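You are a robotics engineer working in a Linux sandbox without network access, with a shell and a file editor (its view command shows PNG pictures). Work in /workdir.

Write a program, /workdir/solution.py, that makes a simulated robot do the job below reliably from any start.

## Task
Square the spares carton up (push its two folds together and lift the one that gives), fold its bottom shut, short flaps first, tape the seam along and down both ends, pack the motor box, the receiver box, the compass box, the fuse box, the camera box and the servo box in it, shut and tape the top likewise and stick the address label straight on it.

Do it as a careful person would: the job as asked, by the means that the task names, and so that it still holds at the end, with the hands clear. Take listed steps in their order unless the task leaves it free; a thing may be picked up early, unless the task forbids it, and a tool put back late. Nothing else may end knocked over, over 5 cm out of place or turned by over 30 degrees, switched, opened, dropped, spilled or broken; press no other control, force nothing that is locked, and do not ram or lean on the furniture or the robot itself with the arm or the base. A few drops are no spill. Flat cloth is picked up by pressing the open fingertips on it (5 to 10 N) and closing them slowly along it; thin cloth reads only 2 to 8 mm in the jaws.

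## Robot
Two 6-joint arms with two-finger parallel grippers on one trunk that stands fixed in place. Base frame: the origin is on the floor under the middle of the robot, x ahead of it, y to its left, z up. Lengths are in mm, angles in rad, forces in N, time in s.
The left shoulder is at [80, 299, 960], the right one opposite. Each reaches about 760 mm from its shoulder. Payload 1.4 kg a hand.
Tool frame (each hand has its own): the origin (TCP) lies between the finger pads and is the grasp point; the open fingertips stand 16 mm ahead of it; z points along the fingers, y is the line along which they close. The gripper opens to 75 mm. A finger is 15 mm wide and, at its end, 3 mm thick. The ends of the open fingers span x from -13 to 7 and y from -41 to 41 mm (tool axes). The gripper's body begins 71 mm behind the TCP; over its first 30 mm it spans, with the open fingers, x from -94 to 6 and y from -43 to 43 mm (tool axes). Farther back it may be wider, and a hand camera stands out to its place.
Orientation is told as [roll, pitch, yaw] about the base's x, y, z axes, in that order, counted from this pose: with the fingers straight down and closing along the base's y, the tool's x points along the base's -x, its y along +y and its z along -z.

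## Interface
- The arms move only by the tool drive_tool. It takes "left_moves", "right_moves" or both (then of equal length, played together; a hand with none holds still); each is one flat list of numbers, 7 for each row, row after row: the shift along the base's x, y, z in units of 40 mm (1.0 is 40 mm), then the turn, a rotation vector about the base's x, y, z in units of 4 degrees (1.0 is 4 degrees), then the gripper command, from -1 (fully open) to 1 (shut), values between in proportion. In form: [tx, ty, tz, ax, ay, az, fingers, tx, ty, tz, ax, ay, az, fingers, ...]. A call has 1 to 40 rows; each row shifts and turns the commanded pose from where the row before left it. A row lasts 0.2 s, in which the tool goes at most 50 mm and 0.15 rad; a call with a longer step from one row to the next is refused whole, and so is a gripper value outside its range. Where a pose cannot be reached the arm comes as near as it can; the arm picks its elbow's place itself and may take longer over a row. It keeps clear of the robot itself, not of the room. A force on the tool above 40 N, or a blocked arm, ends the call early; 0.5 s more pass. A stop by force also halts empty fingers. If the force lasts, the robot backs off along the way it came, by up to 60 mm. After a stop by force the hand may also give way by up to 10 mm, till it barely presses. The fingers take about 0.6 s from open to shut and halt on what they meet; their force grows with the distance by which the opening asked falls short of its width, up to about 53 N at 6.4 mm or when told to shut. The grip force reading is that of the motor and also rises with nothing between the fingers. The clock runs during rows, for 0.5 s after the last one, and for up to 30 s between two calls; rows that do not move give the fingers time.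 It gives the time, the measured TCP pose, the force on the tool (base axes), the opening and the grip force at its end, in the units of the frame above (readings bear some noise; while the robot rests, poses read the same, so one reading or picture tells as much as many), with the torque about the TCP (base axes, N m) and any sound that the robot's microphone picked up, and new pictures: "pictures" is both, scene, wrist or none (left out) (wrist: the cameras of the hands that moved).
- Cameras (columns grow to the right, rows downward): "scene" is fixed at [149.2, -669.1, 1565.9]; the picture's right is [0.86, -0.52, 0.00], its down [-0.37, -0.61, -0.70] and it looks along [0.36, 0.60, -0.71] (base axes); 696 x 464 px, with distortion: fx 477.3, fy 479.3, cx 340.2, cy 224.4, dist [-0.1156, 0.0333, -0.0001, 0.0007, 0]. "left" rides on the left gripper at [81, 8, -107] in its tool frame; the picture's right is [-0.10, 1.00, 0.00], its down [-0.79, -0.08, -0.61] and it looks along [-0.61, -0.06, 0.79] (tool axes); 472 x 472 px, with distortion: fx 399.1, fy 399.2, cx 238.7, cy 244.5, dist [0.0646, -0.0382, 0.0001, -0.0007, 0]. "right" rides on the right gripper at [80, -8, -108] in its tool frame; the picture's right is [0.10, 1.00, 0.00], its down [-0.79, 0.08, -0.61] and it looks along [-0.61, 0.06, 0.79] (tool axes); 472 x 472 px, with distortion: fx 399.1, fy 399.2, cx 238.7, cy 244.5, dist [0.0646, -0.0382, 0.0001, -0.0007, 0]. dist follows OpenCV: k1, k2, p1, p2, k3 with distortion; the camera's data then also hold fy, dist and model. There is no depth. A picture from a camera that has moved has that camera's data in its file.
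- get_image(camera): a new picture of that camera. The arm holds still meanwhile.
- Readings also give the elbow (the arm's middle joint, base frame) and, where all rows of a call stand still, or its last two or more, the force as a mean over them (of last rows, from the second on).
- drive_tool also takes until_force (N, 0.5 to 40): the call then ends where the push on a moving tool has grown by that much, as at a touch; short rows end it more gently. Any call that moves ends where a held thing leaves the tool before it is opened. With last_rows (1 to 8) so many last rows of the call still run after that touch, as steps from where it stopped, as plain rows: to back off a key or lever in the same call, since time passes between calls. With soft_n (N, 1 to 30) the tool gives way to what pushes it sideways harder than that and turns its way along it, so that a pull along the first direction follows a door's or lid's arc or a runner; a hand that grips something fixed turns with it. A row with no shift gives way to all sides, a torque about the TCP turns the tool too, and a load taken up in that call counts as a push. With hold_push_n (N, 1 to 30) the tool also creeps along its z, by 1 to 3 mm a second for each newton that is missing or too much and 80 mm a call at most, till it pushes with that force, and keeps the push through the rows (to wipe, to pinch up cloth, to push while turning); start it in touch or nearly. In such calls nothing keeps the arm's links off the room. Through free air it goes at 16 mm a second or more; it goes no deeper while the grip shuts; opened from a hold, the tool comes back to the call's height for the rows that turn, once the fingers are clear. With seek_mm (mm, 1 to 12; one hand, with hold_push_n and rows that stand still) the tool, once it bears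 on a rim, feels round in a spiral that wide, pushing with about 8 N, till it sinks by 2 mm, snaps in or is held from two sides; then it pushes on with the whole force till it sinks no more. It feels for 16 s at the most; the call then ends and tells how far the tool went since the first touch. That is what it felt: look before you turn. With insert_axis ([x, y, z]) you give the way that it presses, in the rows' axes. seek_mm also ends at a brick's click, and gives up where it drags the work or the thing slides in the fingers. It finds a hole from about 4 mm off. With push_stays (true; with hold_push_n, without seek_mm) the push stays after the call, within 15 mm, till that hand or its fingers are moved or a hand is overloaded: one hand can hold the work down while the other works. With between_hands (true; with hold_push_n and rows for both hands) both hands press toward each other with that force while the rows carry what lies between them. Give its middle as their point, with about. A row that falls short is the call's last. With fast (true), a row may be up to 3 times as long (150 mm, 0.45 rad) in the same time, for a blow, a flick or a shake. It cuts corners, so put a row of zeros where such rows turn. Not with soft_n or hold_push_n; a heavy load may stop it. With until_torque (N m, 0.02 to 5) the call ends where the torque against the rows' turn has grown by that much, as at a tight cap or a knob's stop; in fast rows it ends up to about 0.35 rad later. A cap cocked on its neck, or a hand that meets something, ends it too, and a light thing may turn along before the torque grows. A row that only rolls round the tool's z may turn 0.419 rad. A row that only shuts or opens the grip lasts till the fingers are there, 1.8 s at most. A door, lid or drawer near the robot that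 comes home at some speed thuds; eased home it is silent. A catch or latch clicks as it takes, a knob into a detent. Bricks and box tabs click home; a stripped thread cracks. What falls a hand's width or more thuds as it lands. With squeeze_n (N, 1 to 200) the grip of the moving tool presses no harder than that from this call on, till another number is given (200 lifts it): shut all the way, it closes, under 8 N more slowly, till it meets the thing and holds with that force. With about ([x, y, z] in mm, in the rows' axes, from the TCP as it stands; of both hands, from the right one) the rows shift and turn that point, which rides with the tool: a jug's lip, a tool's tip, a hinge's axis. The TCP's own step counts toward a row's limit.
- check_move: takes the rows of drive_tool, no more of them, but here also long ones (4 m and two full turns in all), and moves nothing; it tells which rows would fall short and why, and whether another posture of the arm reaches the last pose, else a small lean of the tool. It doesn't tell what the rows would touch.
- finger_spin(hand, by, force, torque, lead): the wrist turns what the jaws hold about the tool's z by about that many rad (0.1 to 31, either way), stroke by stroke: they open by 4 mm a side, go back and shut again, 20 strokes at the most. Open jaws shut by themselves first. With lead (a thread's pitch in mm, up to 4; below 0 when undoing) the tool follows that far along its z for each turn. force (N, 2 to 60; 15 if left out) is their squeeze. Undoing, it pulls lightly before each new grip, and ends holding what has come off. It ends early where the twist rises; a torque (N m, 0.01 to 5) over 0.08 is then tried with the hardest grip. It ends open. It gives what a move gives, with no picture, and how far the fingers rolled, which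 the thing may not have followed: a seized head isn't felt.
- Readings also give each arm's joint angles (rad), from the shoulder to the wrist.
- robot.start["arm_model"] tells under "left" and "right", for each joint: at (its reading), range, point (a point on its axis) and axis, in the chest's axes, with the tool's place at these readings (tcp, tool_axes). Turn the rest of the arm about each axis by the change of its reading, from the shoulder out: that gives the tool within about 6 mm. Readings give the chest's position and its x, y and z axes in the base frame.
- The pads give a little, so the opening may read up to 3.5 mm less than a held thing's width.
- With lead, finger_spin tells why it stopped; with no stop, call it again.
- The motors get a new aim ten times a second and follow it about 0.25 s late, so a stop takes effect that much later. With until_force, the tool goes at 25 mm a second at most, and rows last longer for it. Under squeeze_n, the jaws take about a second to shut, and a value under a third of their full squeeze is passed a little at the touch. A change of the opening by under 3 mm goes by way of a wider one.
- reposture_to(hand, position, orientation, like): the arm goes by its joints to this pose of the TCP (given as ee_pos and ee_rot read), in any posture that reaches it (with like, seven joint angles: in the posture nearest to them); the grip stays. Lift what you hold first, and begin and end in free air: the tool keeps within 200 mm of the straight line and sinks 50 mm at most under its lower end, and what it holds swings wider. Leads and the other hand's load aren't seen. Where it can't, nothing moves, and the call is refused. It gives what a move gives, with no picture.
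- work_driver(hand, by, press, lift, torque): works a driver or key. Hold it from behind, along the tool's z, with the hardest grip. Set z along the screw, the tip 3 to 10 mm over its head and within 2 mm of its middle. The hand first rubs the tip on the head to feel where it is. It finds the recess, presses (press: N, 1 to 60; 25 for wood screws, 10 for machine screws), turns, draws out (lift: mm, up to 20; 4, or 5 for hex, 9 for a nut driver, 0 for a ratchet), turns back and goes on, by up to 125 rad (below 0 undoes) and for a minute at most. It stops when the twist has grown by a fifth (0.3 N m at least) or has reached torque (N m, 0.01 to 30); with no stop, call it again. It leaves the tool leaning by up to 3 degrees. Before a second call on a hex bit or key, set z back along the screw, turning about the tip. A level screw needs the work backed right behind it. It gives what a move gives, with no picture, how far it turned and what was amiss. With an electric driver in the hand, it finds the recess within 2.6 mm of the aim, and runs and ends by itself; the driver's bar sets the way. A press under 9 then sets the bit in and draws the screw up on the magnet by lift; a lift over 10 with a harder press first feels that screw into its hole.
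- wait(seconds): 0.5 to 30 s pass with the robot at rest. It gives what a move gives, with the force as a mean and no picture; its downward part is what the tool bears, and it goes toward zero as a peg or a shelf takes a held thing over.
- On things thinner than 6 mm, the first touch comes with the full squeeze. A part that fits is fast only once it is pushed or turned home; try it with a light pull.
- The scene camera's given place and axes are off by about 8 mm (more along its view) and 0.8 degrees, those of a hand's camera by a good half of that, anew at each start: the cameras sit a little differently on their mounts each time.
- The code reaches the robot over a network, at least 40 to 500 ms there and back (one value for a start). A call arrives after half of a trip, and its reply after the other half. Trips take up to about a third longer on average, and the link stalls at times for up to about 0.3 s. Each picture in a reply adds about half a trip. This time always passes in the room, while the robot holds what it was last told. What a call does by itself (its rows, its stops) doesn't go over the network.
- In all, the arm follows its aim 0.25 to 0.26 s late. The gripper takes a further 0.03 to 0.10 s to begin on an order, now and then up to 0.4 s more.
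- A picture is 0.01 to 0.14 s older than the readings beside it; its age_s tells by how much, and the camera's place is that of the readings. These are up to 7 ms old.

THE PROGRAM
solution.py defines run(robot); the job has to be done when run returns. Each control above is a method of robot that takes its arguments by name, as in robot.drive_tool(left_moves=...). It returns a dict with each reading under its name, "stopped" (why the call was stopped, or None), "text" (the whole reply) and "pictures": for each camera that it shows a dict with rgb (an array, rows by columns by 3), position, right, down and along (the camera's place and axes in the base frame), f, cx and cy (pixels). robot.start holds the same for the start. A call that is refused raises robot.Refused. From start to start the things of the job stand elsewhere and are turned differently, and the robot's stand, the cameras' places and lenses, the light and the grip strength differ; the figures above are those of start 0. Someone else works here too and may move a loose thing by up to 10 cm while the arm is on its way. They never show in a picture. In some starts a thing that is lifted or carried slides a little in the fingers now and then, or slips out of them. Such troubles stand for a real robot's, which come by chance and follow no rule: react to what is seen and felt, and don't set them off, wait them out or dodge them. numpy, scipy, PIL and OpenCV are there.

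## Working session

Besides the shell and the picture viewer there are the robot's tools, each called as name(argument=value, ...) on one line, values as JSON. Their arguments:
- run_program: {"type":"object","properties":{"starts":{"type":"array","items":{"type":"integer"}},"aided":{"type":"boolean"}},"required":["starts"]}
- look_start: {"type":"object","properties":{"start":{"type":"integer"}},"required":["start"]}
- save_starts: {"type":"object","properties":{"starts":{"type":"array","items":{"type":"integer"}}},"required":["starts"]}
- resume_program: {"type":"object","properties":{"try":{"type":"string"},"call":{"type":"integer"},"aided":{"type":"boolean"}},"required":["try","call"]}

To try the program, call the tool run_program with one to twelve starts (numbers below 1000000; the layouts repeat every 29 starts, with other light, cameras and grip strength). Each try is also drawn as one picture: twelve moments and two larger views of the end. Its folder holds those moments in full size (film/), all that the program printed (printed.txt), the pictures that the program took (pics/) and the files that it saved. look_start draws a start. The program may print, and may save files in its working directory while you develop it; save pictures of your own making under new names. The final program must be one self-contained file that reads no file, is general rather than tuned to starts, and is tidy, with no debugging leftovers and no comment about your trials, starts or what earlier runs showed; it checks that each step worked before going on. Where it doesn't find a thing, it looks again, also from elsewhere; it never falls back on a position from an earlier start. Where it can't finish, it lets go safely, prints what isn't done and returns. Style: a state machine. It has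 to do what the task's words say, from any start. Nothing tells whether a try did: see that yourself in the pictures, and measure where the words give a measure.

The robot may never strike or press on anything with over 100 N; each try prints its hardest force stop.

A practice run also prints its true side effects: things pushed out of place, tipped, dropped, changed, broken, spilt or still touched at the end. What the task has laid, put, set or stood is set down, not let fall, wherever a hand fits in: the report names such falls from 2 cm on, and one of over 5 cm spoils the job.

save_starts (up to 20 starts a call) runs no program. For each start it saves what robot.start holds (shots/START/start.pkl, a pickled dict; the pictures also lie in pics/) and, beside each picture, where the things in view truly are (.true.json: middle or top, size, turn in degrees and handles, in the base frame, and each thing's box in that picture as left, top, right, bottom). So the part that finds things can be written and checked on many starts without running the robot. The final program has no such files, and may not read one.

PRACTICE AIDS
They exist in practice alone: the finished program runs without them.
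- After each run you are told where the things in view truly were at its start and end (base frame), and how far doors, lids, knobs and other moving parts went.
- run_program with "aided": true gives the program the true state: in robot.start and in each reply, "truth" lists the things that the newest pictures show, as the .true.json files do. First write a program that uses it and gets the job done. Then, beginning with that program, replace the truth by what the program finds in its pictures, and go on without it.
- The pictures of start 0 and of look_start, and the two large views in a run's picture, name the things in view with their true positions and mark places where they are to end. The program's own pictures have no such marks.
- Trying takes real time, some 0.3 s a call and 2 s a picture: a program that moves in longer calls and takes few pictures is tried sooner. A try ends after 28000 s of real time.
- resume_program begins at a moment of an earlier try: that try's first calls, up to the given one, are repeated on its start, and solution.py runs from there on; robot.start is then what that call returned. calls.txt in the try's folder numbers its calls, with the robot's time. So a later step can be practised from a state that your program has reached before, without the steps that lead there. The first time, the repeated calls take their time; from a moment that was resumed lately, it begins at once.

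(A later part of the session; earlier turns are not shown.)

```bash
cd /workdir && cat src/d_bench.py
```

```text
from c_sight import *  # build: skip


# ---------------------------------------------------------------- finding, taking and setting down

SURVEY = [(210, 470, 940, -20, 50, -60), (200, 440, 910, -50, 50, -30), (490, 250, 1020, -70, 60, 40), (430, 70, 940, 0, 80, 20),
          (280, 100, 880, -50, 60, -30), (340, 200, 910, 50, 50, 30), (220, 510, 970, -40, 70, -20)]
ON_TABLE = vec(30, 30, 0, 0, 0, 20)
FLAT_HEIGHT, FLAT_SHEAR = TABLE + 6.1, 2.2
HAUNTS = [(Thing('sheet', vec(720, 30, TABLE), np.eye(3)), (160, 280), 15),
          (Carton('carton', vec(450, 80, FLAT_HEIGHT), turn(-Z * np.pi / 2), FLAT_SHEAR), (250, 250), 180),
          (Thing('gun', vec(600, -330, TABLE + 29), np.eye(3)), (220, 220), 50),
          (Thing('feeder', vec(500, -450, TABLE + 75), np.eye(3)), (250, 200), 50),
          *((Thing(name, vec(490, 290, TABLE), np.eye(3)), (300, 330), 180) for name in BOXES)]


def mirrored(side, x, y, z, course, dip, roll):
    """An open hand's aim, given as for the left hand."""
    return Aim.at(vec(x, y * SIDE[side], z), pointing(course * SIDE[side], dip, roll * SIDE[side]), 75)


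def doubt_of(thing):
    """How far a thing on the table may be from a guess, in each of its ways to vary."""
    if thing.name != 'carton':
        return ON_TABLE
    if thing.shear < 5:
        return np.r_[ON_TABLE, [0.3] * 9]
    if thing.axes[2, 2] > 0.5:
        return np.r_[ON_TABLE, 15, [2] * 8]
    return np.r_[30, 0.5, 30, 0, 20, 0, 8, [2] * 4, np.where(thing.flaps[4:] > 75, 3, 12)]


class Bench(Mover):
    """Keeps track of where the things are, looks for them and moves them about."""

    def __init__(self, robot):
        super().__init__(robot)
        self.sight = Sight()
        self.things = {'unknown': Thing('unknown', TABLE * Z, np.eye(3))}
        self.held = {}
        self.surveyed = [View(camera, picture, self.arms) for camera, picture in robot.start['pictures'].items()]

    def obstacles(self, *but):
        return [PLINTH, *(b for name, thing in self.things.items() if name not in but for b in thing.blocks)]

    def rest(self, *sides):
        self.travel(**{side: mirrored(side, 290, 400, 990, -15, 62, 0) for side in sides})

    def view(self, camera):
        view = View(camera, self.robot.get_image(camera=camera)['pictures'][camera], self.arms)
        view.settle(self.sight.errors)
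        return view

    def gaze(self, side, target, distance, dips=(35, 65), afresh=False):
        """A picture from the nearest pose (or, afresh, from any) in which a hand's camera has the target in free view."""
        arm, blocks = self.arms[side], self.obstacles()
        point = MOUNTS[side][0] + distance * swing(Z, -X, 23)
        aims = [Aim.at(target, pointing(bearing(target - arm.chain.foot) + course, dip, roll) @ about(1, rad(23)), 75, point=point)
                for course, dip, roll in self.random.uniform((-90, dips[0], -90), (90, dips[1], 90), (700, 3))]
        eyes = np.array([aim.place + aim.axes @ MOUNTS[side][0] for aim in aims])
        hidden = sum(b.hides(target, eyes) for thing in self.things.values() if norm(thing.middle - target) > 60 for b in thing.blocks)
        effort = self.random.uniform(0, 5, len(aims)) if afresh else self.effort(side, aims)
        self.travel(**{side: aims[np.argmax(np.minimum(self.slack(side, aims, blocks), 25) - 20 * (hidden > 0) - effort)]})
        return self.view(side)

    def effort(self, side, aims):
        """Roughly the seconds that it takes to get to each aim."""
        arm = self.arms[side]
        q = arm.chain.posture(np.array([aim.place for aim in aims]), np.array([aim.axes for aim in aims]))[0]
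        return 1.5 * norm(q - arm.joints, axis=1)

    def look_round(self, askew):
        """Takes pictures of the whole table with both hands."""
        self.travel(right=mirrored('right', *SURVEY[-1]))
        for side in SIDE:
            for pose in SURVEY:
                self.travel(**{side: self.arms[side].eased(mirrored(side, *pose + vec(0, 0, 0, askew, 0, 0)))})
                self.surveyed.append(self.view(side))
        self.surveyed.append(self.view('scene'))

    def search(self, views, reaches):
        """Looks for every thing all over its part of the table; gives those that show well."""
        found = {}
        for thing, span, degrees in HAUNTS:
            shun = [b for other in found.values() for b in other.blocks]
            for askew in (0, 25, -25):
                guess = self.sight.seek(thing, views, span, degrees, shun)
                if thing.name == 'sheet':
                    support = max(self.sight.showing(guess, view) for view in views)
                else:
                    finding, = self.sight.fit(views, [(guess.slid(guess.middle, askew), doubt_of(guess))], found.values(), reaches)
                    guess, support = finding.thing, finding.support
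                if support > 0.5:
                    found[thing.name] = guess
                    break
        return found

    def take_stock(self):
        """Finds the things in the survey's pictures, and from them the errors of the arms and the cameras."""
        views, sight = self.surveyed, Sight()
        self.sight = sight
        by_camera = {camera: [view for view in views if view.camera == camera] for camera in DOUBTS}
        for side in SIDE:
            sight.find_tips(side, by_camera[side])
        for view in views:
            view.settle(sight.errors)
        known = [thing for thing in self.search(by_camera['scene'], (5, 3, 3)).values() if thing.name != 'sheet']
        if not known:
            raise Trouble('nothing shows in the scene camera')
        for side in SIDE:
            sight.align(side, by_camera[side], known)
        sight.fit(views, [(thing, doubt_of(thing)) for thing in known], reaches=(16, 12, 8, 5), calibrate=True)
        found = self.search(views, (16, 12, 8, 5, 3))
        missing = [thing.name for thing, *_ in HAUNTS if thing.name not in found]
        if missing:
            raise Trouble('not found: ' + ', '.join(missing))
        carton = found['carton']
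        found['carton'] = max([carton, carton.slid(carton.place, 180)], key=lambda guess: slit_contrast(guess, views))
        findings = sight.fit(views, [(thing, doubt_of(thing)) for thing in found.values()], reaches=(8, 5, 3, 3), calibrate=True)
        self.things = {finding.thing.name: finding.thing for finding in findings}
        for side, arm in self.arms.items():
            arm.chain = true_chain(side, sight.errors[side])
            arm.aim = arm.aim_of(arm.wanted, arm.aim.opening)

    def locate(self, views, guesses, spans=(0, 40, 130)):
        """The best fit to the views at or near one of the guesses at a thing, or None; it is kept as the thing's place."""
        others = [thing for name, thing in self.things.items() if name != guesses[0].name]
        for span in spans:
            starts = [self.sight.seek(guess, views, (span, span), span / 2) if span else guess for guess in guesses]
            best = max((self.sight.fit(views, [(start, doubt_of(start))], others, (24, 16, 12, 8, 5, 3, 3))[0] for start in starts),
                       key=lambda finding: finding.support)
            if best.support > 0.62 and best.count > 12 and best.doubt[:3].max() < 4:
                self.things[best.thing.name] = best.thing
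                return best.thing

    def find(self, side, name, views=()):
        """Looks for a thing in the given pictures, and then from other places."""
        known = self.things[name]
        found = views and self.locate(views, [known], (0, 40))
        for attempt in range(4):
            if found:
                return found
            found = self.locate([self.gaze(side, known.middle, 280, afresh=attempt > 0), self.view('scene')], [known], (0, 130, 250))
        raise Trouble(f'the {name} is not to be seen')

    def find_carton(self, *guesses):
        """Measures the carton with all three cameras."""
        guesses = guesses or [self.things['carton']]
        for attempt in range(3):
            views = [self.gaze(side, guesses[0].place, 340, afresh=attempt > 0) for side in SIDE]
            found = self.locate([*views, self.view('scene')], guesses)
            if found:
                return found
        raise Trouble('the carton does not look as it should')

    def above(self, side, aim, height=45):
        return self.arms[side].eased(aim.backed(20).shifted(height * Z))

    def best_grip(self, side, thing, grips):
        """Of grips with their drawbacks, the best one: the room that it has, the thing named to suit it, and the grip."""
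        options = [(like, grip, drawback) for like in thing.likes() for grip, drawback in grips]
        aims = [grip.on(like, 75) for like, grip, _ in options]
        slack = self.slack(side, aims, self.obstacles(thing.name))
        best = np.argmax(2 * np.minimum(slack, 7) + np.minimum(slack, 18) / 2 - self.effort(side, aims) - [option[2] for option in options])
        return slack[best], *options[best][:2]

    def pick(self, side, name, grips):
        """Goes over a thing, makes sure that it still lies there, grips it and lifts it."""
        arm = self.arms[side]
        for _ in range(4):
            slack, thing, grip = self.best_grip(side, self.things[name], grips)
            if slack < 1:
                raise Trouble(f'no room to grip the {name}')
            self.travel(**{side: self.above(side, grip.on(thing, 75))})
            self.things[name] = thing
            seen = self.find(side, name, [self.view(side)])
            aim = grip.on(seen, 75)
            over = self.above(side, aim)
            if norm(over.place - arm.aim.place) < 15 and norm(turn_of(over.axes @ arm.aim.axes.T)) < 0.25:
                break
        else:
            raise Trouble(f'the {name} does not stay in its place')
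        self.move(speed=90, rest=1, **{side: [self.above(side, aim, 25), aim]})
        self.fingers(side, 0, 3)
        if abs(arm.width - grip.width) > 6:
            self.fingers(side, 75)
            self.move(**{side: over})
            raise Trouble(f'the {name} is not squarely in the jaws')
        del self.things[name]
        self.held[side], arm.load = (name, grip), grip.load(name)
        self.move(speed=90, **{side: [arm.eased(arm.aim.shifted(20 * Z), 4), over.opened(0)]})
        self.check_hold(side)

    def check_hold(self, side):
        name, grip = self.held[side]
        if abs(self.arms[side].width - grip.width) > 8:
            raise Trouble(f'the {name} has slipped out of the jaws')

    def regard_hold(self, side, *views):
        """Measures how the held thing sits in the jaws."""
        arm, (name, grip) = self.arms[side], self.held[side]
        self.check_hold(side)
        across = abs(grip.axes[:, 1])
        doubt = np.r_[8 - 7 * across, 0.5 + 6 * across]
        finding, = self.sight.fit([self.view(side), *views], [(grip.thing(name, arm.now()), doubt)], self.things.values(), (28, 18, 12, 8, 5, 3))
        if finding.support > 0.5:
            grip = Grip.of(finding.thing, arm.now(), grip.width)
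            self.held[side] = name, grip
        return grip

    def put(self, side, goal):
        """Sets the held thing down in the given pose and takes the hand off it."""
        aim = self.held[side][1].on(goal)
        self.travel(**{side: self.above(side, aim)})
        self.check_hold(side)
        self.move(speed=70, **{side: [self.arms[side].eased(aim.shifted(15 * Z), 4), aim.shifted(-2 * Z)]})
        self.release(side, goal, 75)
        self.move(**{side: self.above(side, aim.opened(75))})

    def release(self, side, thing, opening):
        arm = self.arms[side]
        arm.load = Load()
        self.move(rest=1, **{side: arm.aim})
        self.fingers(side, opening, 3)
        del self.held[side]
        self.things[thing.name] = thing
```

```bash
cd /workdir && sed -n 1,260p src/e_job.py
```

```text
from d_bench import *  # build: skip


# ---------------------------------------------------------------- the job

FLAT_PLACE, WORK_PLACE, PACK_PLACE, LABEL_PLACE = (vec(x, y, 0) for x, y in [(435, -10), (440, -25), (422, 75), (435, 40)])
SEAM = 125.0
WORK_ZONES = [block((435, 0, TABLE), (470, 500, 400)), block((425, 0, TABLE), (230, 590, 400))]
BOX_LINE = 310.0
# Each box's place in the carton (along the seam, away from the robot, over the floor), where it is gripped and how the hand leans.
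SLOTS = {'servo': (26, 26, 0, -10, 2, 4), 'compass': (-30, 26, 0, 9, 11, 4), 'receiver': (29, -32, 0, -12, 2, -4),
         'fuse': (-29, -32, 0, 11, 11, -4), 'camera': (0, 26, 27, 0, 5, 4), 'motor': (0, -31, 24, 0, 5, -6)}


def table_of(x, xs, rows):
    return [np.interp(x, xs, column) for column in zip(*rows)]


def gun_grip(lean, at, camera):
    return Grip(vec(at, 33, -2), frame(swing(-Z, X, lean), camera), 22)


CARRYING_GRIP, TAPING_GRIP = gun_grip(20, -198, -X), gun_grip(7, -190, X)


def box_grips(name):
    """Grips from above on a box, with their drawbacks."""
    size, grips = BOXES[name][0], []
    for quarter, lean, skew in product((0, 1), (0, 15, 30, 42), (0, -14, 14)):
        ahead = heading(90 * quarter + skew)
        place = -ahead * lean / 6 + max(size[2] - 4 - lean / 10, 22) * Z
        if size[1 - quarter] < 52 or not skew:
            grips.append((Grip(place, frame(swing(-Z, ahead, lean), -ahead), size[1 - quarter]), lean / 15 + abs(skew) / 3 + size[1 - quarter] / 5))
    return grips


def slot(carton, name):
    """A box in its place in the carton."""
    along, away, height = SLOTS[name][:3]
    top, seam, far = carton.lid()
    return Thing(name, top + along * seam + away * far + (height - 96) * Z, np.column_stack([seam, -far, Z]))


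def packing_grip(name):
    size, (offset, lean, aside) = BOXES[name][0], SLOTS[name][3:]
    return Grip(vec(offset + 3, 0, size[2]), frame(swing(-Z, -X, lean), X), size[1])


def flap_aim(carton, out, angle, axes, press=0.0, radius=64.0, along=0.0):
    """The fingertips on the outer face (pressing below zero: the inner face) of the upper flap on the wall that faces `out`."""
    end = abs(out @ carton.axes[:, 0]) > 0.5
    hinge = carton.place + (111.5 * out + 47 * Z if end else 81.5 * out + 50.5 * Z) - along * carton.axes[:, 0]
    face = swing(out, Z, angle) * (-1 if press < 0 else 1)
    return Aim.touching(hinge + radius * swing(Z, -out, angle) + 2 * face, face, axes, abs(press))


class Job(Bench):
    """The state machine: each state does one step, checks it and names the next state."""

    def __init__(self, robot):
        super().__init__(robot)
        self.visits = Counter()
        self.end = 'bottom'
        self.packed = []
        self.spread = False
        self.gun_home = self.gun_park = self.front = self.label_skew = None

    def run(self):
        state = 'survey'
        while state:
            state = self.enter(state)

    def enter(self, state):
        self.visits[state, self.end] += 1
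        return getattr(self, state)()

    # ------------------------------------------------------------ making room

    def survey(self):
        self.look_round((0, 15, -15)[len(self.surveyed) // 15 % 3])
        self.take_stock()
        self.gun_home = self.things['gun']
        self.front = min(300, *(b.corners()[:, 0].min() for name in ('gun', *BOXES) for b in self.things[name].blocks))
        return 'park_gun'

    def parking(self):
        """A pose for the tape gun that is out of the way, and in which it can be taken with either grip."""
        gun, blocks = self.gun_home, self.obstacles('gun')
        tried = []
        for x, y, degrees in self.random.uniform((self.front + 40, -520, -130), (600, -300, 130), (2500, 3)):
            goal = gun.slid((x, y), degrees)
            middles, radii = goal.balls()
            room = min(*((b.distance(middles) - radii).min() for b in (*WORK_ZONES, *self.things['feeder'].blocks[:1])),
                       middles[:-3, 0].min() - self.front, middles[:-3, 1].min() + 580)
            if room > 0:
                tried.append((goal, room))
        if not tried:
            raise Trouble('no room for the tape gun')
        slack = [self.slack('right', [grip.on(goal, 75).shifted(rise * Z) for goal, _ in tried], blocks + more) for rise in (0, 30)
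                 for grip, more in [(CARRYING_GRIP, []), (TAPING_GRIP, standing(WORK_PLACE, SEAM, 0).blocks[:8])]]
        worth = [min(room / 2, ease, 18) + min(room, 80) / 20 - norm(turn_of(goal.axes @ gun.axes.T)) for (goal, room), ease in zip(tried, np.min(slack, 0))]
        return tried[np.argmax(worth)][0]

    def park_gun(self):
        self.gun_park = self.parking()
        self.pick('right', 'gun', [(CARRYING_GRIP, 0)])
        self.put('right', self.gun_park)
        return 'clear_boxes'

    def free_spot(self, name, grip):
        """A pose for the held box that is out of the way, and from which it can be packed."""
        blocks = self.obstacles()
        others = np.array([thing.place for thing in self.things.values() if thing.name in BOXES])
        spots = self.random.uniform((self.front + 40, BOX_LINE + 5, TABLE), (590, 530, TABLE), (1200, 3))
        room = np.minimum(norm(spots[:, None] - others, axis=-1).min(1) - 78, np.min([b.distance(spots) for b in blocks], 0) - 48)
        goals = [Thing(name, spot, about(2, self.random.uniform(0, 7))) for spot in spots[room > 0]]
        if not goals:
            raise Trouble(f'no room for the {name} box')
        room = np.minimum(room[room > 0], self.slack('left', [grip.on(goal, 75) for goal in goals], blocks))
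        blocks += standing(PACK_PLACE, SEAM, 90).blocks
        later = np.max([self.slack('left', [packing_grip(name).on(goal.slid(goal.place, degrees), 75) for goal in goals], blocks)
                        for degrees in (0, 180)], 0)
        edge = [norm(goal.place[:2] - (410, 380)) for goal in goals]
        return goals[np.argmax(3 * np.minimum(room, 8) + np.minimum(room, 18) / 2 + np.clip(later, 0, 15) + np.divide(edge, 50))]

    def draw_nearer(self, name):
        """Slides a box that is too far off to be gripped toward the arm, under the fingertips."""
        box, blocks = self.find('left', name), self.obstacles(name)
        course = bearing(box.place - self.left.chain.foot)
        pull = max((-70 * heading(course + aside) for aside in (0, -20, 20, -40, 40, -60, 60)),
                   key=lambda pull: min(45, *(b.distance(box.place + pull * share) for b in blocks for share in (0.6, 1))))
        on = self.left.eased(Aim.touching(box.at(0, 0, BOXES[name][0][2]) - pull / 12, Z, pointing(course, 45)))
        self.travel(left=self.above('left', on, 25))
        dragging = 2 * unit(pull) - 5 * Z
        self.move(speed=60, left=[on.shifted(10 * Z), on, on.pushing(-5 * Z), on.pushing(dragging), on.shifted(pull).pushing(dragging),
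                                  on.shifted(pull), on.shifted(pull + 40 * Z)])
        self.things[name] = box.slid(box.place + pull, 0)
        self.find('left', name)

    def restage(self, name):
        """Moves a box out of the way, to where it is easy to take."""
        if self.best_grip('left', self.things[name], box_grips(name))[0] < 3:
            return self.draw_nearer(name)
        self.pick('left', name, box_grips(name))
        self.put('left', self.free_spot(*self.held['left']))

    def clear_boxes(self):
        in_way = [name for name in BOXES if self.things[name].place[1] < BOX_LINE]
        if not in_way:
            return 'centre_carton'
        self.restage(min(in_way, key=lambda name: norm(self.things[name].place - self.left.chain.foot)))
        return 'clear_boxes'

    def centre_carton(self):
        """Slides the flat carton under two fingertips till it lies straight between the arms."""
        carton = self.find_carton()
        angle = wrap(-90 - bearing(carton.axes[:, 0]))
        if norm((FLAT_PLACE - carton.place)[:2]) < 20 and abs(angle) < 7:
            return 'open_carton'
        angle = np.clip(angle, -60, 60)
        limit = min(self.things['sheet'].at(0, y, 0)[0] for y in (-210, 210)) - 20
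        poses = [carton]
        for share, turned in [(0.5, 0), (1, 0.2), (1, 0.4), (1, 0.6), (1, 0.8), (1, 1)]:
            pose = carton.slid(carton.place + share * (FLAT_PLACE - carton.place), turned * angle)
            poses.append(pose.slid(pose.place - X * max(0, *(b.corners()[:, 0].max() - limit for b in pose.blocks)), 0))
        ways = {}
        for side, arm in self.arms.items():
            local = (100 * SIDE[side] * heading(90 - angle / 2) + 4 * Z) @ carton.axes
            spots = [pose.at(*local) for pose in poses]
            aims = [arm.eased(Aim.touching(spot, Z, pointing(bearing(spot - arm.chain.foot), 58)), margin=0.15) for spot in spots]
            pulls = [2 * (b - a) / max(norm(b - a), 8) for a, b in zip(spots[:1] + spots, spots)]
            ways[side] = [aims[0], *(aim.pushing(pull - 4.5 * Z) for aim, pull in zip(aims, pulls)), aims[-1], aims[-1].shifted(40 * Z)]
        self.travel(**{side: way[0].shifted(30 * Z) for side, way in ways.items()})
        self.move(speed=70, **ways)
        self.things['carton'] = poses[-1]
        return 'centre_carton'

    # ------------------------------------------------------------ squaring

    def beside_fold(self, along, height, tilt, force=(0, 0, 0), ahead=0.0):
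        """Fingertips by the lying carton, measured from the middle of the wall that it lies on; they point rightward by `tilt`."""
        carton = self.things['carton']
        u, v, _ = carton.axes.T
        spot = vec(*carton.wall('front')[0][:2], TABLE + height) + along * u
        return Aim.at(spot, frame(swing(-Z, u, tilt) + ahead * v, -v), 0, force, vec(0, 0, 16))

    def sheared(self, shear):
        carton = self.things['carton']
        u, _, w = carton.axes.T
        return replace(carton, place=carton.wall('front')[0] + 80 * swing(u, w, shear), shear=shear)

    def open_carton(self):
        """Pushes the two folds together and lifts the left one, which breaks the creases."""
        u = self.things['carton'].axes[:, 0]

        def pinch(angle, press, gap=0.0, height=0.0):
            along, rise = 110 - 220 * cos(rad(angle)), 220 * sin(rad(angle))
            line, down = unit((270 - along) * u - rise * Z), -2 * Z * (height == 0)
            return (self.beside_fold(along - 2 - gap, rise + height, 25, press * line + down * (angle == 0)),
                    self.beside_fold(273 + gap, height, min(5, 50 - 0.85 * angle), down - press * (line @ u) * u))

        def follow(speed, *steps):
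            self.move(speed=speed, **dict(zip(SIDE, map(list, zip(*(pinch(*step) for step in steps))))))

        self.travel(**dict(zip(SIDE, pinch(0, 0, 18, 30))))
        follow(60, (0, 0, 14, 1), (0, 0, 14), (0, 0), (0, 18))
        follow(50, (5, 18), (10, 15), (14, 8), (30, 5))
        follow(80, (45, 4.5), (60, 4), (75, 3.5), (90, 3), (90, 0), (75, 0), (60, 0), (45, 0), (30, 0), (30, 0, 40, 25))
        self.things['carton'] = self.sheared(20)
        return 'square_carton'

    def square_carton(self):
        """Stands the end walls up and folds them well past square, so that they spring back to square."""
        carton = self.find_carton(*(self.sheared(shear) for shear in (self.things['carton'].shear, 55, FLAT_SHEAR)))
        if carton.shear < 10:
            return 'centre_carton'
        if carton.shear > 68:
            return 'stand_carton'
        u = carton.axes[:, 0]

        def on_wall(angle, press=0.0, off=5.0):
            spot = 110 * X + 3 * Z + np.interp(angle, (40, 80), (152, 140)) * swing(X, Z, angle) + off * swing(X, Z, angle - 90)
            tilt = np.interp(angle, (60, 90, 130), (-35, -28, -5))
            return self.beside_fold(spot[0], spot[2], tilt, press * swing(u, Z, np.interp(angle, (20, 100, 120), (110, 190, 250))), 0.6)

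        self.travel(left=self.beside_fold(-135, 30, 45), right=on_wall(carton.shear, off=12).shifted(30 * u))
        self.move(speed=70, left=[self.beside_fold(-125, 1, 55), self.beside_fold(-116, 1, 58, -2 * Z)], right=on_wall(carton.shear, off=12))
        self.move(speed=70, right=[on_wall(angle, 3 * (angle > carton.shear)) for angle in np.linspace(carton.shear, 118, 10)])
        self.move(left=[self.beside_fold(-170, 20, 58), self.beside_fold(-270, 110, 50)])
        self.move(speed=50, rest=2, right=[on_wall(angle, 5) for angle in (125, 132, 139)])
        self.move(speed=70, right=[*(on_wall(angle) for angle in (135, 120, 105, 90, 75)), on_wall(75, off=35)])
        self.things['carton'] = self.sheared(85)
        return 'square_carton'

    # ------------------------------------------------------------ turning the carton

    def carry(self, way, seams, speed=70):
        """Clamps the end walls between the fingertips, like a wheel on its axle, and takes that axle along a way."""
        def clamp(side, spot, seam, press, gap=0.0):
            sign = SIDE[side]
            out = sign * heading(seam)
            course, dip = table_of(sign * (seam - 90), (-35, 0, 35), [(40, 22), (28, 20), (15, 31)])
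            return Aim.touching(spot + (113 + gap) * out, out, pointing(bearing(-out) + sign * course, dip, -60 * sign), press)

        first, last = (way[0], seams[0]), (way[-1], seams[-1])
        self.travel(**{side: clamp(side, *first, 0, 35) for side in SIDE})
        self.move(speed=50, **{side: [clamp(side, *first, 0), clamp(side, *first, 6)] for side in SIDE})
        for spot, seam in zip(way[1:], seams[1:]):
            if abs(norm(self.left.reached() - self.right.reached()) - 226) > 22:
                raise Trouble('the carton is not between the fingertips')
            self.move(speed=speed, rest=1, **{side: clamp(side, spot, seam, 6) for side in SIDE})
        self.move(speed=50, **{side: [clamp(side, *last, 0), clamp(side, *last, 0, 35)] for side in SIDE})

    def stand_carton(self):
        """Lifts the carton near its bottom, so that it swings bottom up, and stands it on its top flaps."""
        carton, goal = self.things['carton'], standing(WORK_PLACE, SEAM, 0, 185 - self.things['carton'].shear)
        axle, end = carton.at(0, -28, 0), goal.place + 28 * Z
        self.carry([axle, axle + 108 * Z, end + 30 * Z, end - 2 * Z], [carton.seam, carton.seam, SEAM, SEAM])
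        self.things['carton'] = goal
        return 'fold_short_flaps'
```

```bash
cd /workdir && sed -n 260,500p src/e_job.py
```

```text
        return 'fold_short_flaps'

    def turn_over(self):
        """Lifts the carton below its middle, so that it swings over, and stands it on its bottom."""
        carton, goal = self.find_carton(), standing(PACK_PLACE, SEAM, 90)
        axle, end = carton.at(0, -32, -16), goal.at(0, 32, 16)
        self.carry([axle, axle + 55 * Z, end + 68 * Z, end + 25 * Z, end - 2 * Z], [carton.seam, carton.seam, SEAM, SEAM, SEAM], 35)
        self.things['carton'], self.end = goal, 'top'
        return 'spread_flaps'

    def shift(self, place, seam, within=18.0):
        """Slides the standing carton to a place, unless it is near enough."""
        for _ in range(3):
            carton = self.find_carton()
            goal = carton.slid(place, seam - carton.seam)
            if norm(goal.place - carton.place) < within and abs(seam - carton.seam) < within / 3:
                return carton
            self.carry([carton.place + 8 * Z, (carton.place + goal.place) / 2 + 16 * Z, goal.place + 10 * Z], np.linspace(carton.seam, seam, 3))
            self.things['carton'] = goal
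        raise Trouble('the carton does not go to its place')

    # ------------------------------------------------------------ folding

    def spread_flaps(self):
        """Bends the short flaps outward, so that the hand has room in the carton."""
        carton = self.shift(PACK_PLACE, SEAM, 24)
        _, seam, _ = carton.lid()
        axes = {'left': pointing(carton.seam - 180, 68), 'right': pointing(carton.seam - 90, 55)}

        def on_flap(side, angle, press=0.01):
            return flap_aim(carton, SIDE[side] * seam, -angle, axes[side], -press, 62)

        self.travel(**{side: on_flap(side, -22).shifted(50 * Z) for side in SIDE})
        self.move(speed=70, **{side: [on_flap(side, -22), on_flap(side, -5)] + [
            on_flap(side, angle, np.interp(angle, (0, 40, 75, 100), (3, 7, 5.5, 4))) for angle in range(10, 116, 15)] for side in SIDE})
        self.move(**{side: [on_flap(side, angle) for angle in (115, 90, 65, 40, 15)] + [on_flap(side, 0).shifted(45 * Z)] for side in SIDE})
        self.things['carton'], self.spread = carton.folded(short=-38), True
        return 'pack'

    def fold_short_flaps(self):
        """Folds both short flaps far into the carton, so that they spring back no farther than level."""
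        carton = self.find_carton()
        _, seam, far = carton.lid()
        leans = {'left': [(60, 22, -10), (45, 22, -10), (57, 0, 3), (12, -2, 4)], 'right': [(40, 40, 26), (36, 38, 26), (46, 13, 20), (11, 1, 4)]}
        starts = {side: carton.flaps[FLAPS.index((side, 1))] for side in SIDE}

        def on_flap(side, share, pressing=1.0):
            angle = starts[side] + share * (164 - starts[side])
            out = SIDE[side] * seam
            lean, aside, spin = table_of(angle, (-40, 0, 90, 165), leans[side])
            press = np.interp(share, (0, 0.15, 0.3, 0.45, 0.6, 0.8), (0, 1.5, 3, 3.5, 3.5, 3.2) if self.spread else (0, 6.5, 7.5, 5.8, 4, 3.2))
            return flap_aim(carton, out, angle, frame(swing(swing(-Z, -out, lean), far, aside), out) @ about(2, rad(spin)), pressing * press)

        self.travel(**{side: on_flap(side, 0).shifted(30 * SIDE[side] * seam) for side in SIDE})
        self.move(speed=60, rest=1, **{side: [on_flap(side, share) for share in np.linspace(0, 1, 17)] for side in SIDE})
        short = max(arm.reached()[2] - arm.aim.spot[2] for arm in self.arms.values())
        self.move(**{side: [on_flap(side, share, 0) for share in np.linspace(1, 0.15, 10)] for side in SIDE})
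        self.things['carton'], self.spread = replace(carton.folded(short=88), shear=90.0), True
        if short > 12:
            raise Trouble('a short flap does not go down')
        return 'fold_long_flaps'

    def fold_long_flaps(self):
        """Folds both long flaps down; then the left hand holds them with a finger on each."""
        carton = self.shift(WORK_PLACE, SEAM)
        top, seam, far = carton.lid()

        def on_flap(side, angle):
            course, dip, roll = table_of(angle, (0, 90), {'left': [(-34, 25, -48), (0, 52, 0)], 'right': [(111, 27, -68), (112, 41, -78)]}[side])
            press = np.interp(angle, (0, 15, 30, 50, 70, 90), (0, 5.5, 8, 6.5, 5.3, 6.5))
            return flap_aim(carton, SIDE[side] * far, angle, pointing(carton.seam - 180 + course, dip, roll), press, 62, 16 * SIDE[side])

        def holding(opening, press):
            return Aim.touching(top + 16 * seam + (19 - opening / 2) * far + 2 * Z, Z, pointing(carton.seam - 180, 52), press, opening)

        self.travel(**{side: on_flap(side, -20) for side in SIDE})
        self.move(speed=50, rest=1, **{side: [on_flap(side, angle) for angle in range(0, 91, 10)] for side in SIDE})
        self.things['carton'] = carton.folded(long=90)
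        self.play([{'left': holding(opening, 6.5)} for opening in (8, 16, 24, 32, 38, 38)])
        self.move(left=holding(38, 17))
        self.move(right=[self.right.aim.shifted(0 * Z), self.right.aim.shifted(40 * Z - 50 * far)])
        if abs(self.left.reached()[2] - self.left.aim.spot[2]) > 9:
            raise Trouble('the long flaps do not lie flat')
        return 'fetch_gun'

    # ------------------------------------------------------------ taping

    def fetch_gun(self):
        carton = self.things['carton']
        if not self.locate([self.gaze('right', carton.place, 320), self.view('scene'), self.view('left')], [carton]):
            raise Trouble('the carton does not look shut')
        self.pick('right', 'gun', [(TAPING_GRIP, 0)])
        return 'tape_seam'

    def tape_seam(self):
        """Rolls the tape up the right end, along the seam and down the left end, and cuts it by tilting the gun."""
        carton, grip = self.things['carton'], self.held['right'][1]
        top, seam, far = carton.lid()

        def roller(along, height, pitch, force=(0, 0)):
            ahead = swing(-seam, -Z, pitch)
            gun = Thing('gun', top + along * seam + height * Z, np.column_stack([ahead, np.cross(ahead, far), -far]))
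            return grip.on(gun, 0, force[0] * seam + force[1] * Z)

        self.travel(right=roller(-165, -20, 108))
        grip = self.regard_hold('right', self.view('scene'), self.view('left'))
        self.move(speed=60, right=roller(-140, -50, 108))
        self.home_in('right')
        self.move(speed=50, rest=1, right=[roller(-126, -50, 108), roller(-126, -50, 108, (5, 0))])
        self.move(speed=50, right=[roller(-126, -40, 108, (5, 1)), roller(-126, -8, 108, (5, 1))])
        self.move(speed=50, right=[roller(-126, -8, 108, (0, 1)), roller(-126, 22, 110, (0, 1)), roller(-100, 26, 112, (1, 0)),
                                   roller(-100, 14, 112, (1, 0)), roller(-100, 14, 112, (1, -6)), roller(-45, 14, 115, (1, -6))])
        corner = Aim.touching(top + 85 * seam + 64 * far + 2 * Z, Z, pointing(carton.seam - 208, 22, -32), 16)
        self.move(left=[self.left.aim.shifted(0 * Z), self.left.aim.shifted(25 * Z + 15 * seam), corner.shifted(25 * Z), corner.shifted(0 * Z), corner])
        self.move(speed=60, right=[roller(30, 14, 88, (1, -6)), roller(100, 14, 58, (1, -6))])
        self.move(speed=50, right=[roller(100, 14, 56, (1, 0)), roller(128, 16, 40, (1, 0)), roller(130, -10, 37, (0, -1)),
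                                   roller(126, -12, 37, (-5, -1)), roller(126, -55, 37, (-5, -1))])
        self.heard = ''
        for pitch in (50, 60, 70, 80):
            if 'snap' not in self.heard:
                self.move(speed=50, right=roller(126, -55, pitch, (-4, 0)))
        self.move(right=[self.right.aim.shifted(0 * Z), self.right.aim.shifted(30 * seam), self.right.aim.shifted(30 * seam + 90 * Z)],
                  left=[corner.shifted(0 * Z), corner.shifted(35 * Z + 40 * far)])
        if 'snap' not in self.heard:
            raise Trouble('the tape was not cut')
        return 'stow_gun'

    def stow_gun(self):
        self.put('right', self.gun_park)
        return 'turn_over' if self.end == 'bottom' else 'turn_for_label'

    # ------------------------------------------------------------ packing

    def pack(self):
        """Puts the next box in its place: four side by side and two on top, all clear of the short flaps' swing."""
        name = next(name for name in SLOTS if name not in self.packed)
        carton = self.things['carton'] if self.packed else self.find_carton()
        grip = packing_grip(name)
        self.rest('right')
        if self.best_grip('left', self.things[name], [(grip, 0)])[0] < 4:
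            self.restage(name)
            return 'pack'
        self.pick('left', name, [(grip, 0)])
        goal = slot(carton, name)
        aim = grip.on(goal.varied(vec(0, 0, 0, -SLOTS[name][5], 0, 0)))
        aside = 8 * np.sign(SLOTS[name][0]) * goal.axes[:, 0] * (len(self.packed) % 2)
        way = [self.left.eased(aim.shifted(aside * (height < 50) + height * Z)) for height in np.linspace(TABLE + 190 - goal.place[2], 32, 4)]
        self.travel(left=way[0])
        self.move(left=way[1:])
        self.home_in('left')
        sits = self.regard_hold('left').thing(name, aim)
        aim = aim.shifted(goal.middle - sits.middle)
        self.move(speed=40, rest=1, left=[aim.shifted(aside + 28 * Z), aim.shifted(aside + 7 * Z), aim.shifted(6 * Z)])
        self.home_in('left')
        self.move(speed=40, left=aim.shifted(-2 * Z))
        self.release('left', goal, grip.width + 8)
        self.packed.append(name)
        del self.things[name]
        self.move(left=[step.opened(grip.width + 8) for step in (aim.shifted(22 * Z), *way[-2::-1])])
        return 'pack' if len(self.packed) < len(SLOTS) else 'fold_short_flaps'

    # ------------------------------------------------------------ labelling

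    def label_pinch(self, skew, dip, opening=0.0):
        """The fingers above and below the label's overhanging end, askew to its length."""
        feeder = self.things['feeder']
        return Aim.at(feeder.at(-47, -skew / 6, 0), pointing(bearing(feeder.axes[:, 0]) + skew, dip, 90), opening, point=vec(-3, 0, 8))

    def least_dip(self, skew):
        dips = np.arange(8, 46, 2)
        slack = np.min([self.slack('right', [self.label_pinch(skew, dip, 24).backed(back) for dip in dips], [PLINTH]) for back in (0, 25)], 0)
        return dips[np.argmax(slack > 5)] if slack.max() > 5 else 90

    def turn_for_label(self):
        """Turns the carton to suit the way in which the right hand can best take the label."""
        self.label_skew = min(range(-30, 36, 5), key=lambda skew: max(self.least_dip(skew), 12) + abs(skew) / 8)
        self.shift(LABEL_PLACE, 92 - self.label_skew)
        return 'return_gun'

    def return_gun(self):
        self.pick('right', 'gun', [(CARRYING_GRIP, 0)])
        self.put('right', self.gun_home)
        return 'peel_label'

    def peel_label(self):
        feeder, arm = self.find('right', 'feeder'), self.right
        pinch = self.label_pinch(self.label_skew, max(self.least_dip(self.label_skew), 10), 24)
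        self.travel(right=arm.eased(pinch.backed(40)))
        self.move(speed=50, right=pinch.backed(24))
        self.home_in('right')
        self.move(speed=40, right=pinch)
        self.fingers('right', 0, 3)
        self.move(speed=40, right=[arm.eased(arm.aim.shifted(rise * Z - back * feeder.axes[:, 0]), margin=0.02)
                                   for back, rise in [(12, 3), (40, 8), (80, 14), (120, 25), (120, 70)]])
        return 'stick_label'

    def stick_label(self):
        """Holds the label just over its place, pins it with the left hand, lets it go and rubs it down."""
        carton, arm, skew = self.things['carton'], self.right, self.label_skew
        top, seam, far = carton.lid()
        goal = Thing('label', top + 2 * Z - 30 * far - 25 * seam, np.column_stack([seam, -far, Z]))
        flat = Aim.at(goal.at(-47, -skew / 6, 0), pointing(carton.seam + skew, 0, 90), point=vec(-3, 0, 8))
        grip = Grip.of(goal, flat, 0)
        aim = Aim.at(flat.spot + 9 * Z, pointing(carton.seam + skew, 11, 90), point=flat.point)
        arm.load = grip.load('label')
        self.travel(right=aim.shifted(60 * Z))
        self.home_in('right')
        views = [self.gaze('left', goal.place + 50 * Z, 220, (50, 80)), self.view('scene')]
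        finding, = self.sight.fit(views, [(grip.thing('label', arm.now()), vec(8, 8, 8, 6, 12, 8))], [carton], (28, 18, 12, 8, 5, 3))
        if finding.support < 0.4:
            raise Trouble('the label is not in the fingers')
        spin = turn(Z * rad(wrap(bearing(goal.axes[:, 1]) - bearing(finding.thing.axes[:, 1]))))
        reach = spin @ (finding.thing.place - arm.reached())
        aim = Aim.at(goal.place + 9 * Z - norm(reach) * heading(bearing(reach)), spin @ aim.axes, point=aim.point)
        self.move(speed=35, right=[aim.shifted(45 * Z), aim])
        arm.load = Load()

        def rub(along, across, press=5.0):
            return Aim.touching(goal.at(along, across, 0), Z, pointing(-65, 55, -20), press)

        self.travel(left=rub(15, 0).shifted(35 * Z))
        self.move(speed=50, rest=1, left=[rub(15, 0, 0), rub(15, 0)])
        self.fingers('right', 10)
        self.move(speed=35, right=[arm.aim.backed(15), arm.eased(arm.aim.backed(50))])
        self.rest('right')
        self.move(speed=60, left=[rub(*spot) for spot in [(48, 0), (48, 29), (15, 15), (0, 29), (-48, 29), (-15, 10), (-48, 0), (-15, -10),
                                                          (-48, -29), (0, -29), (15, -15), (48, -29), (48, -29, 0)]])
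        self.move(left=self.left.aim.shifted(40 * Z))
        self.things['label'] = goal
        return 'retire'

    def retire(self):
        self.rest(*SIDE)


def run(robot):
    Job(robot).run()
```

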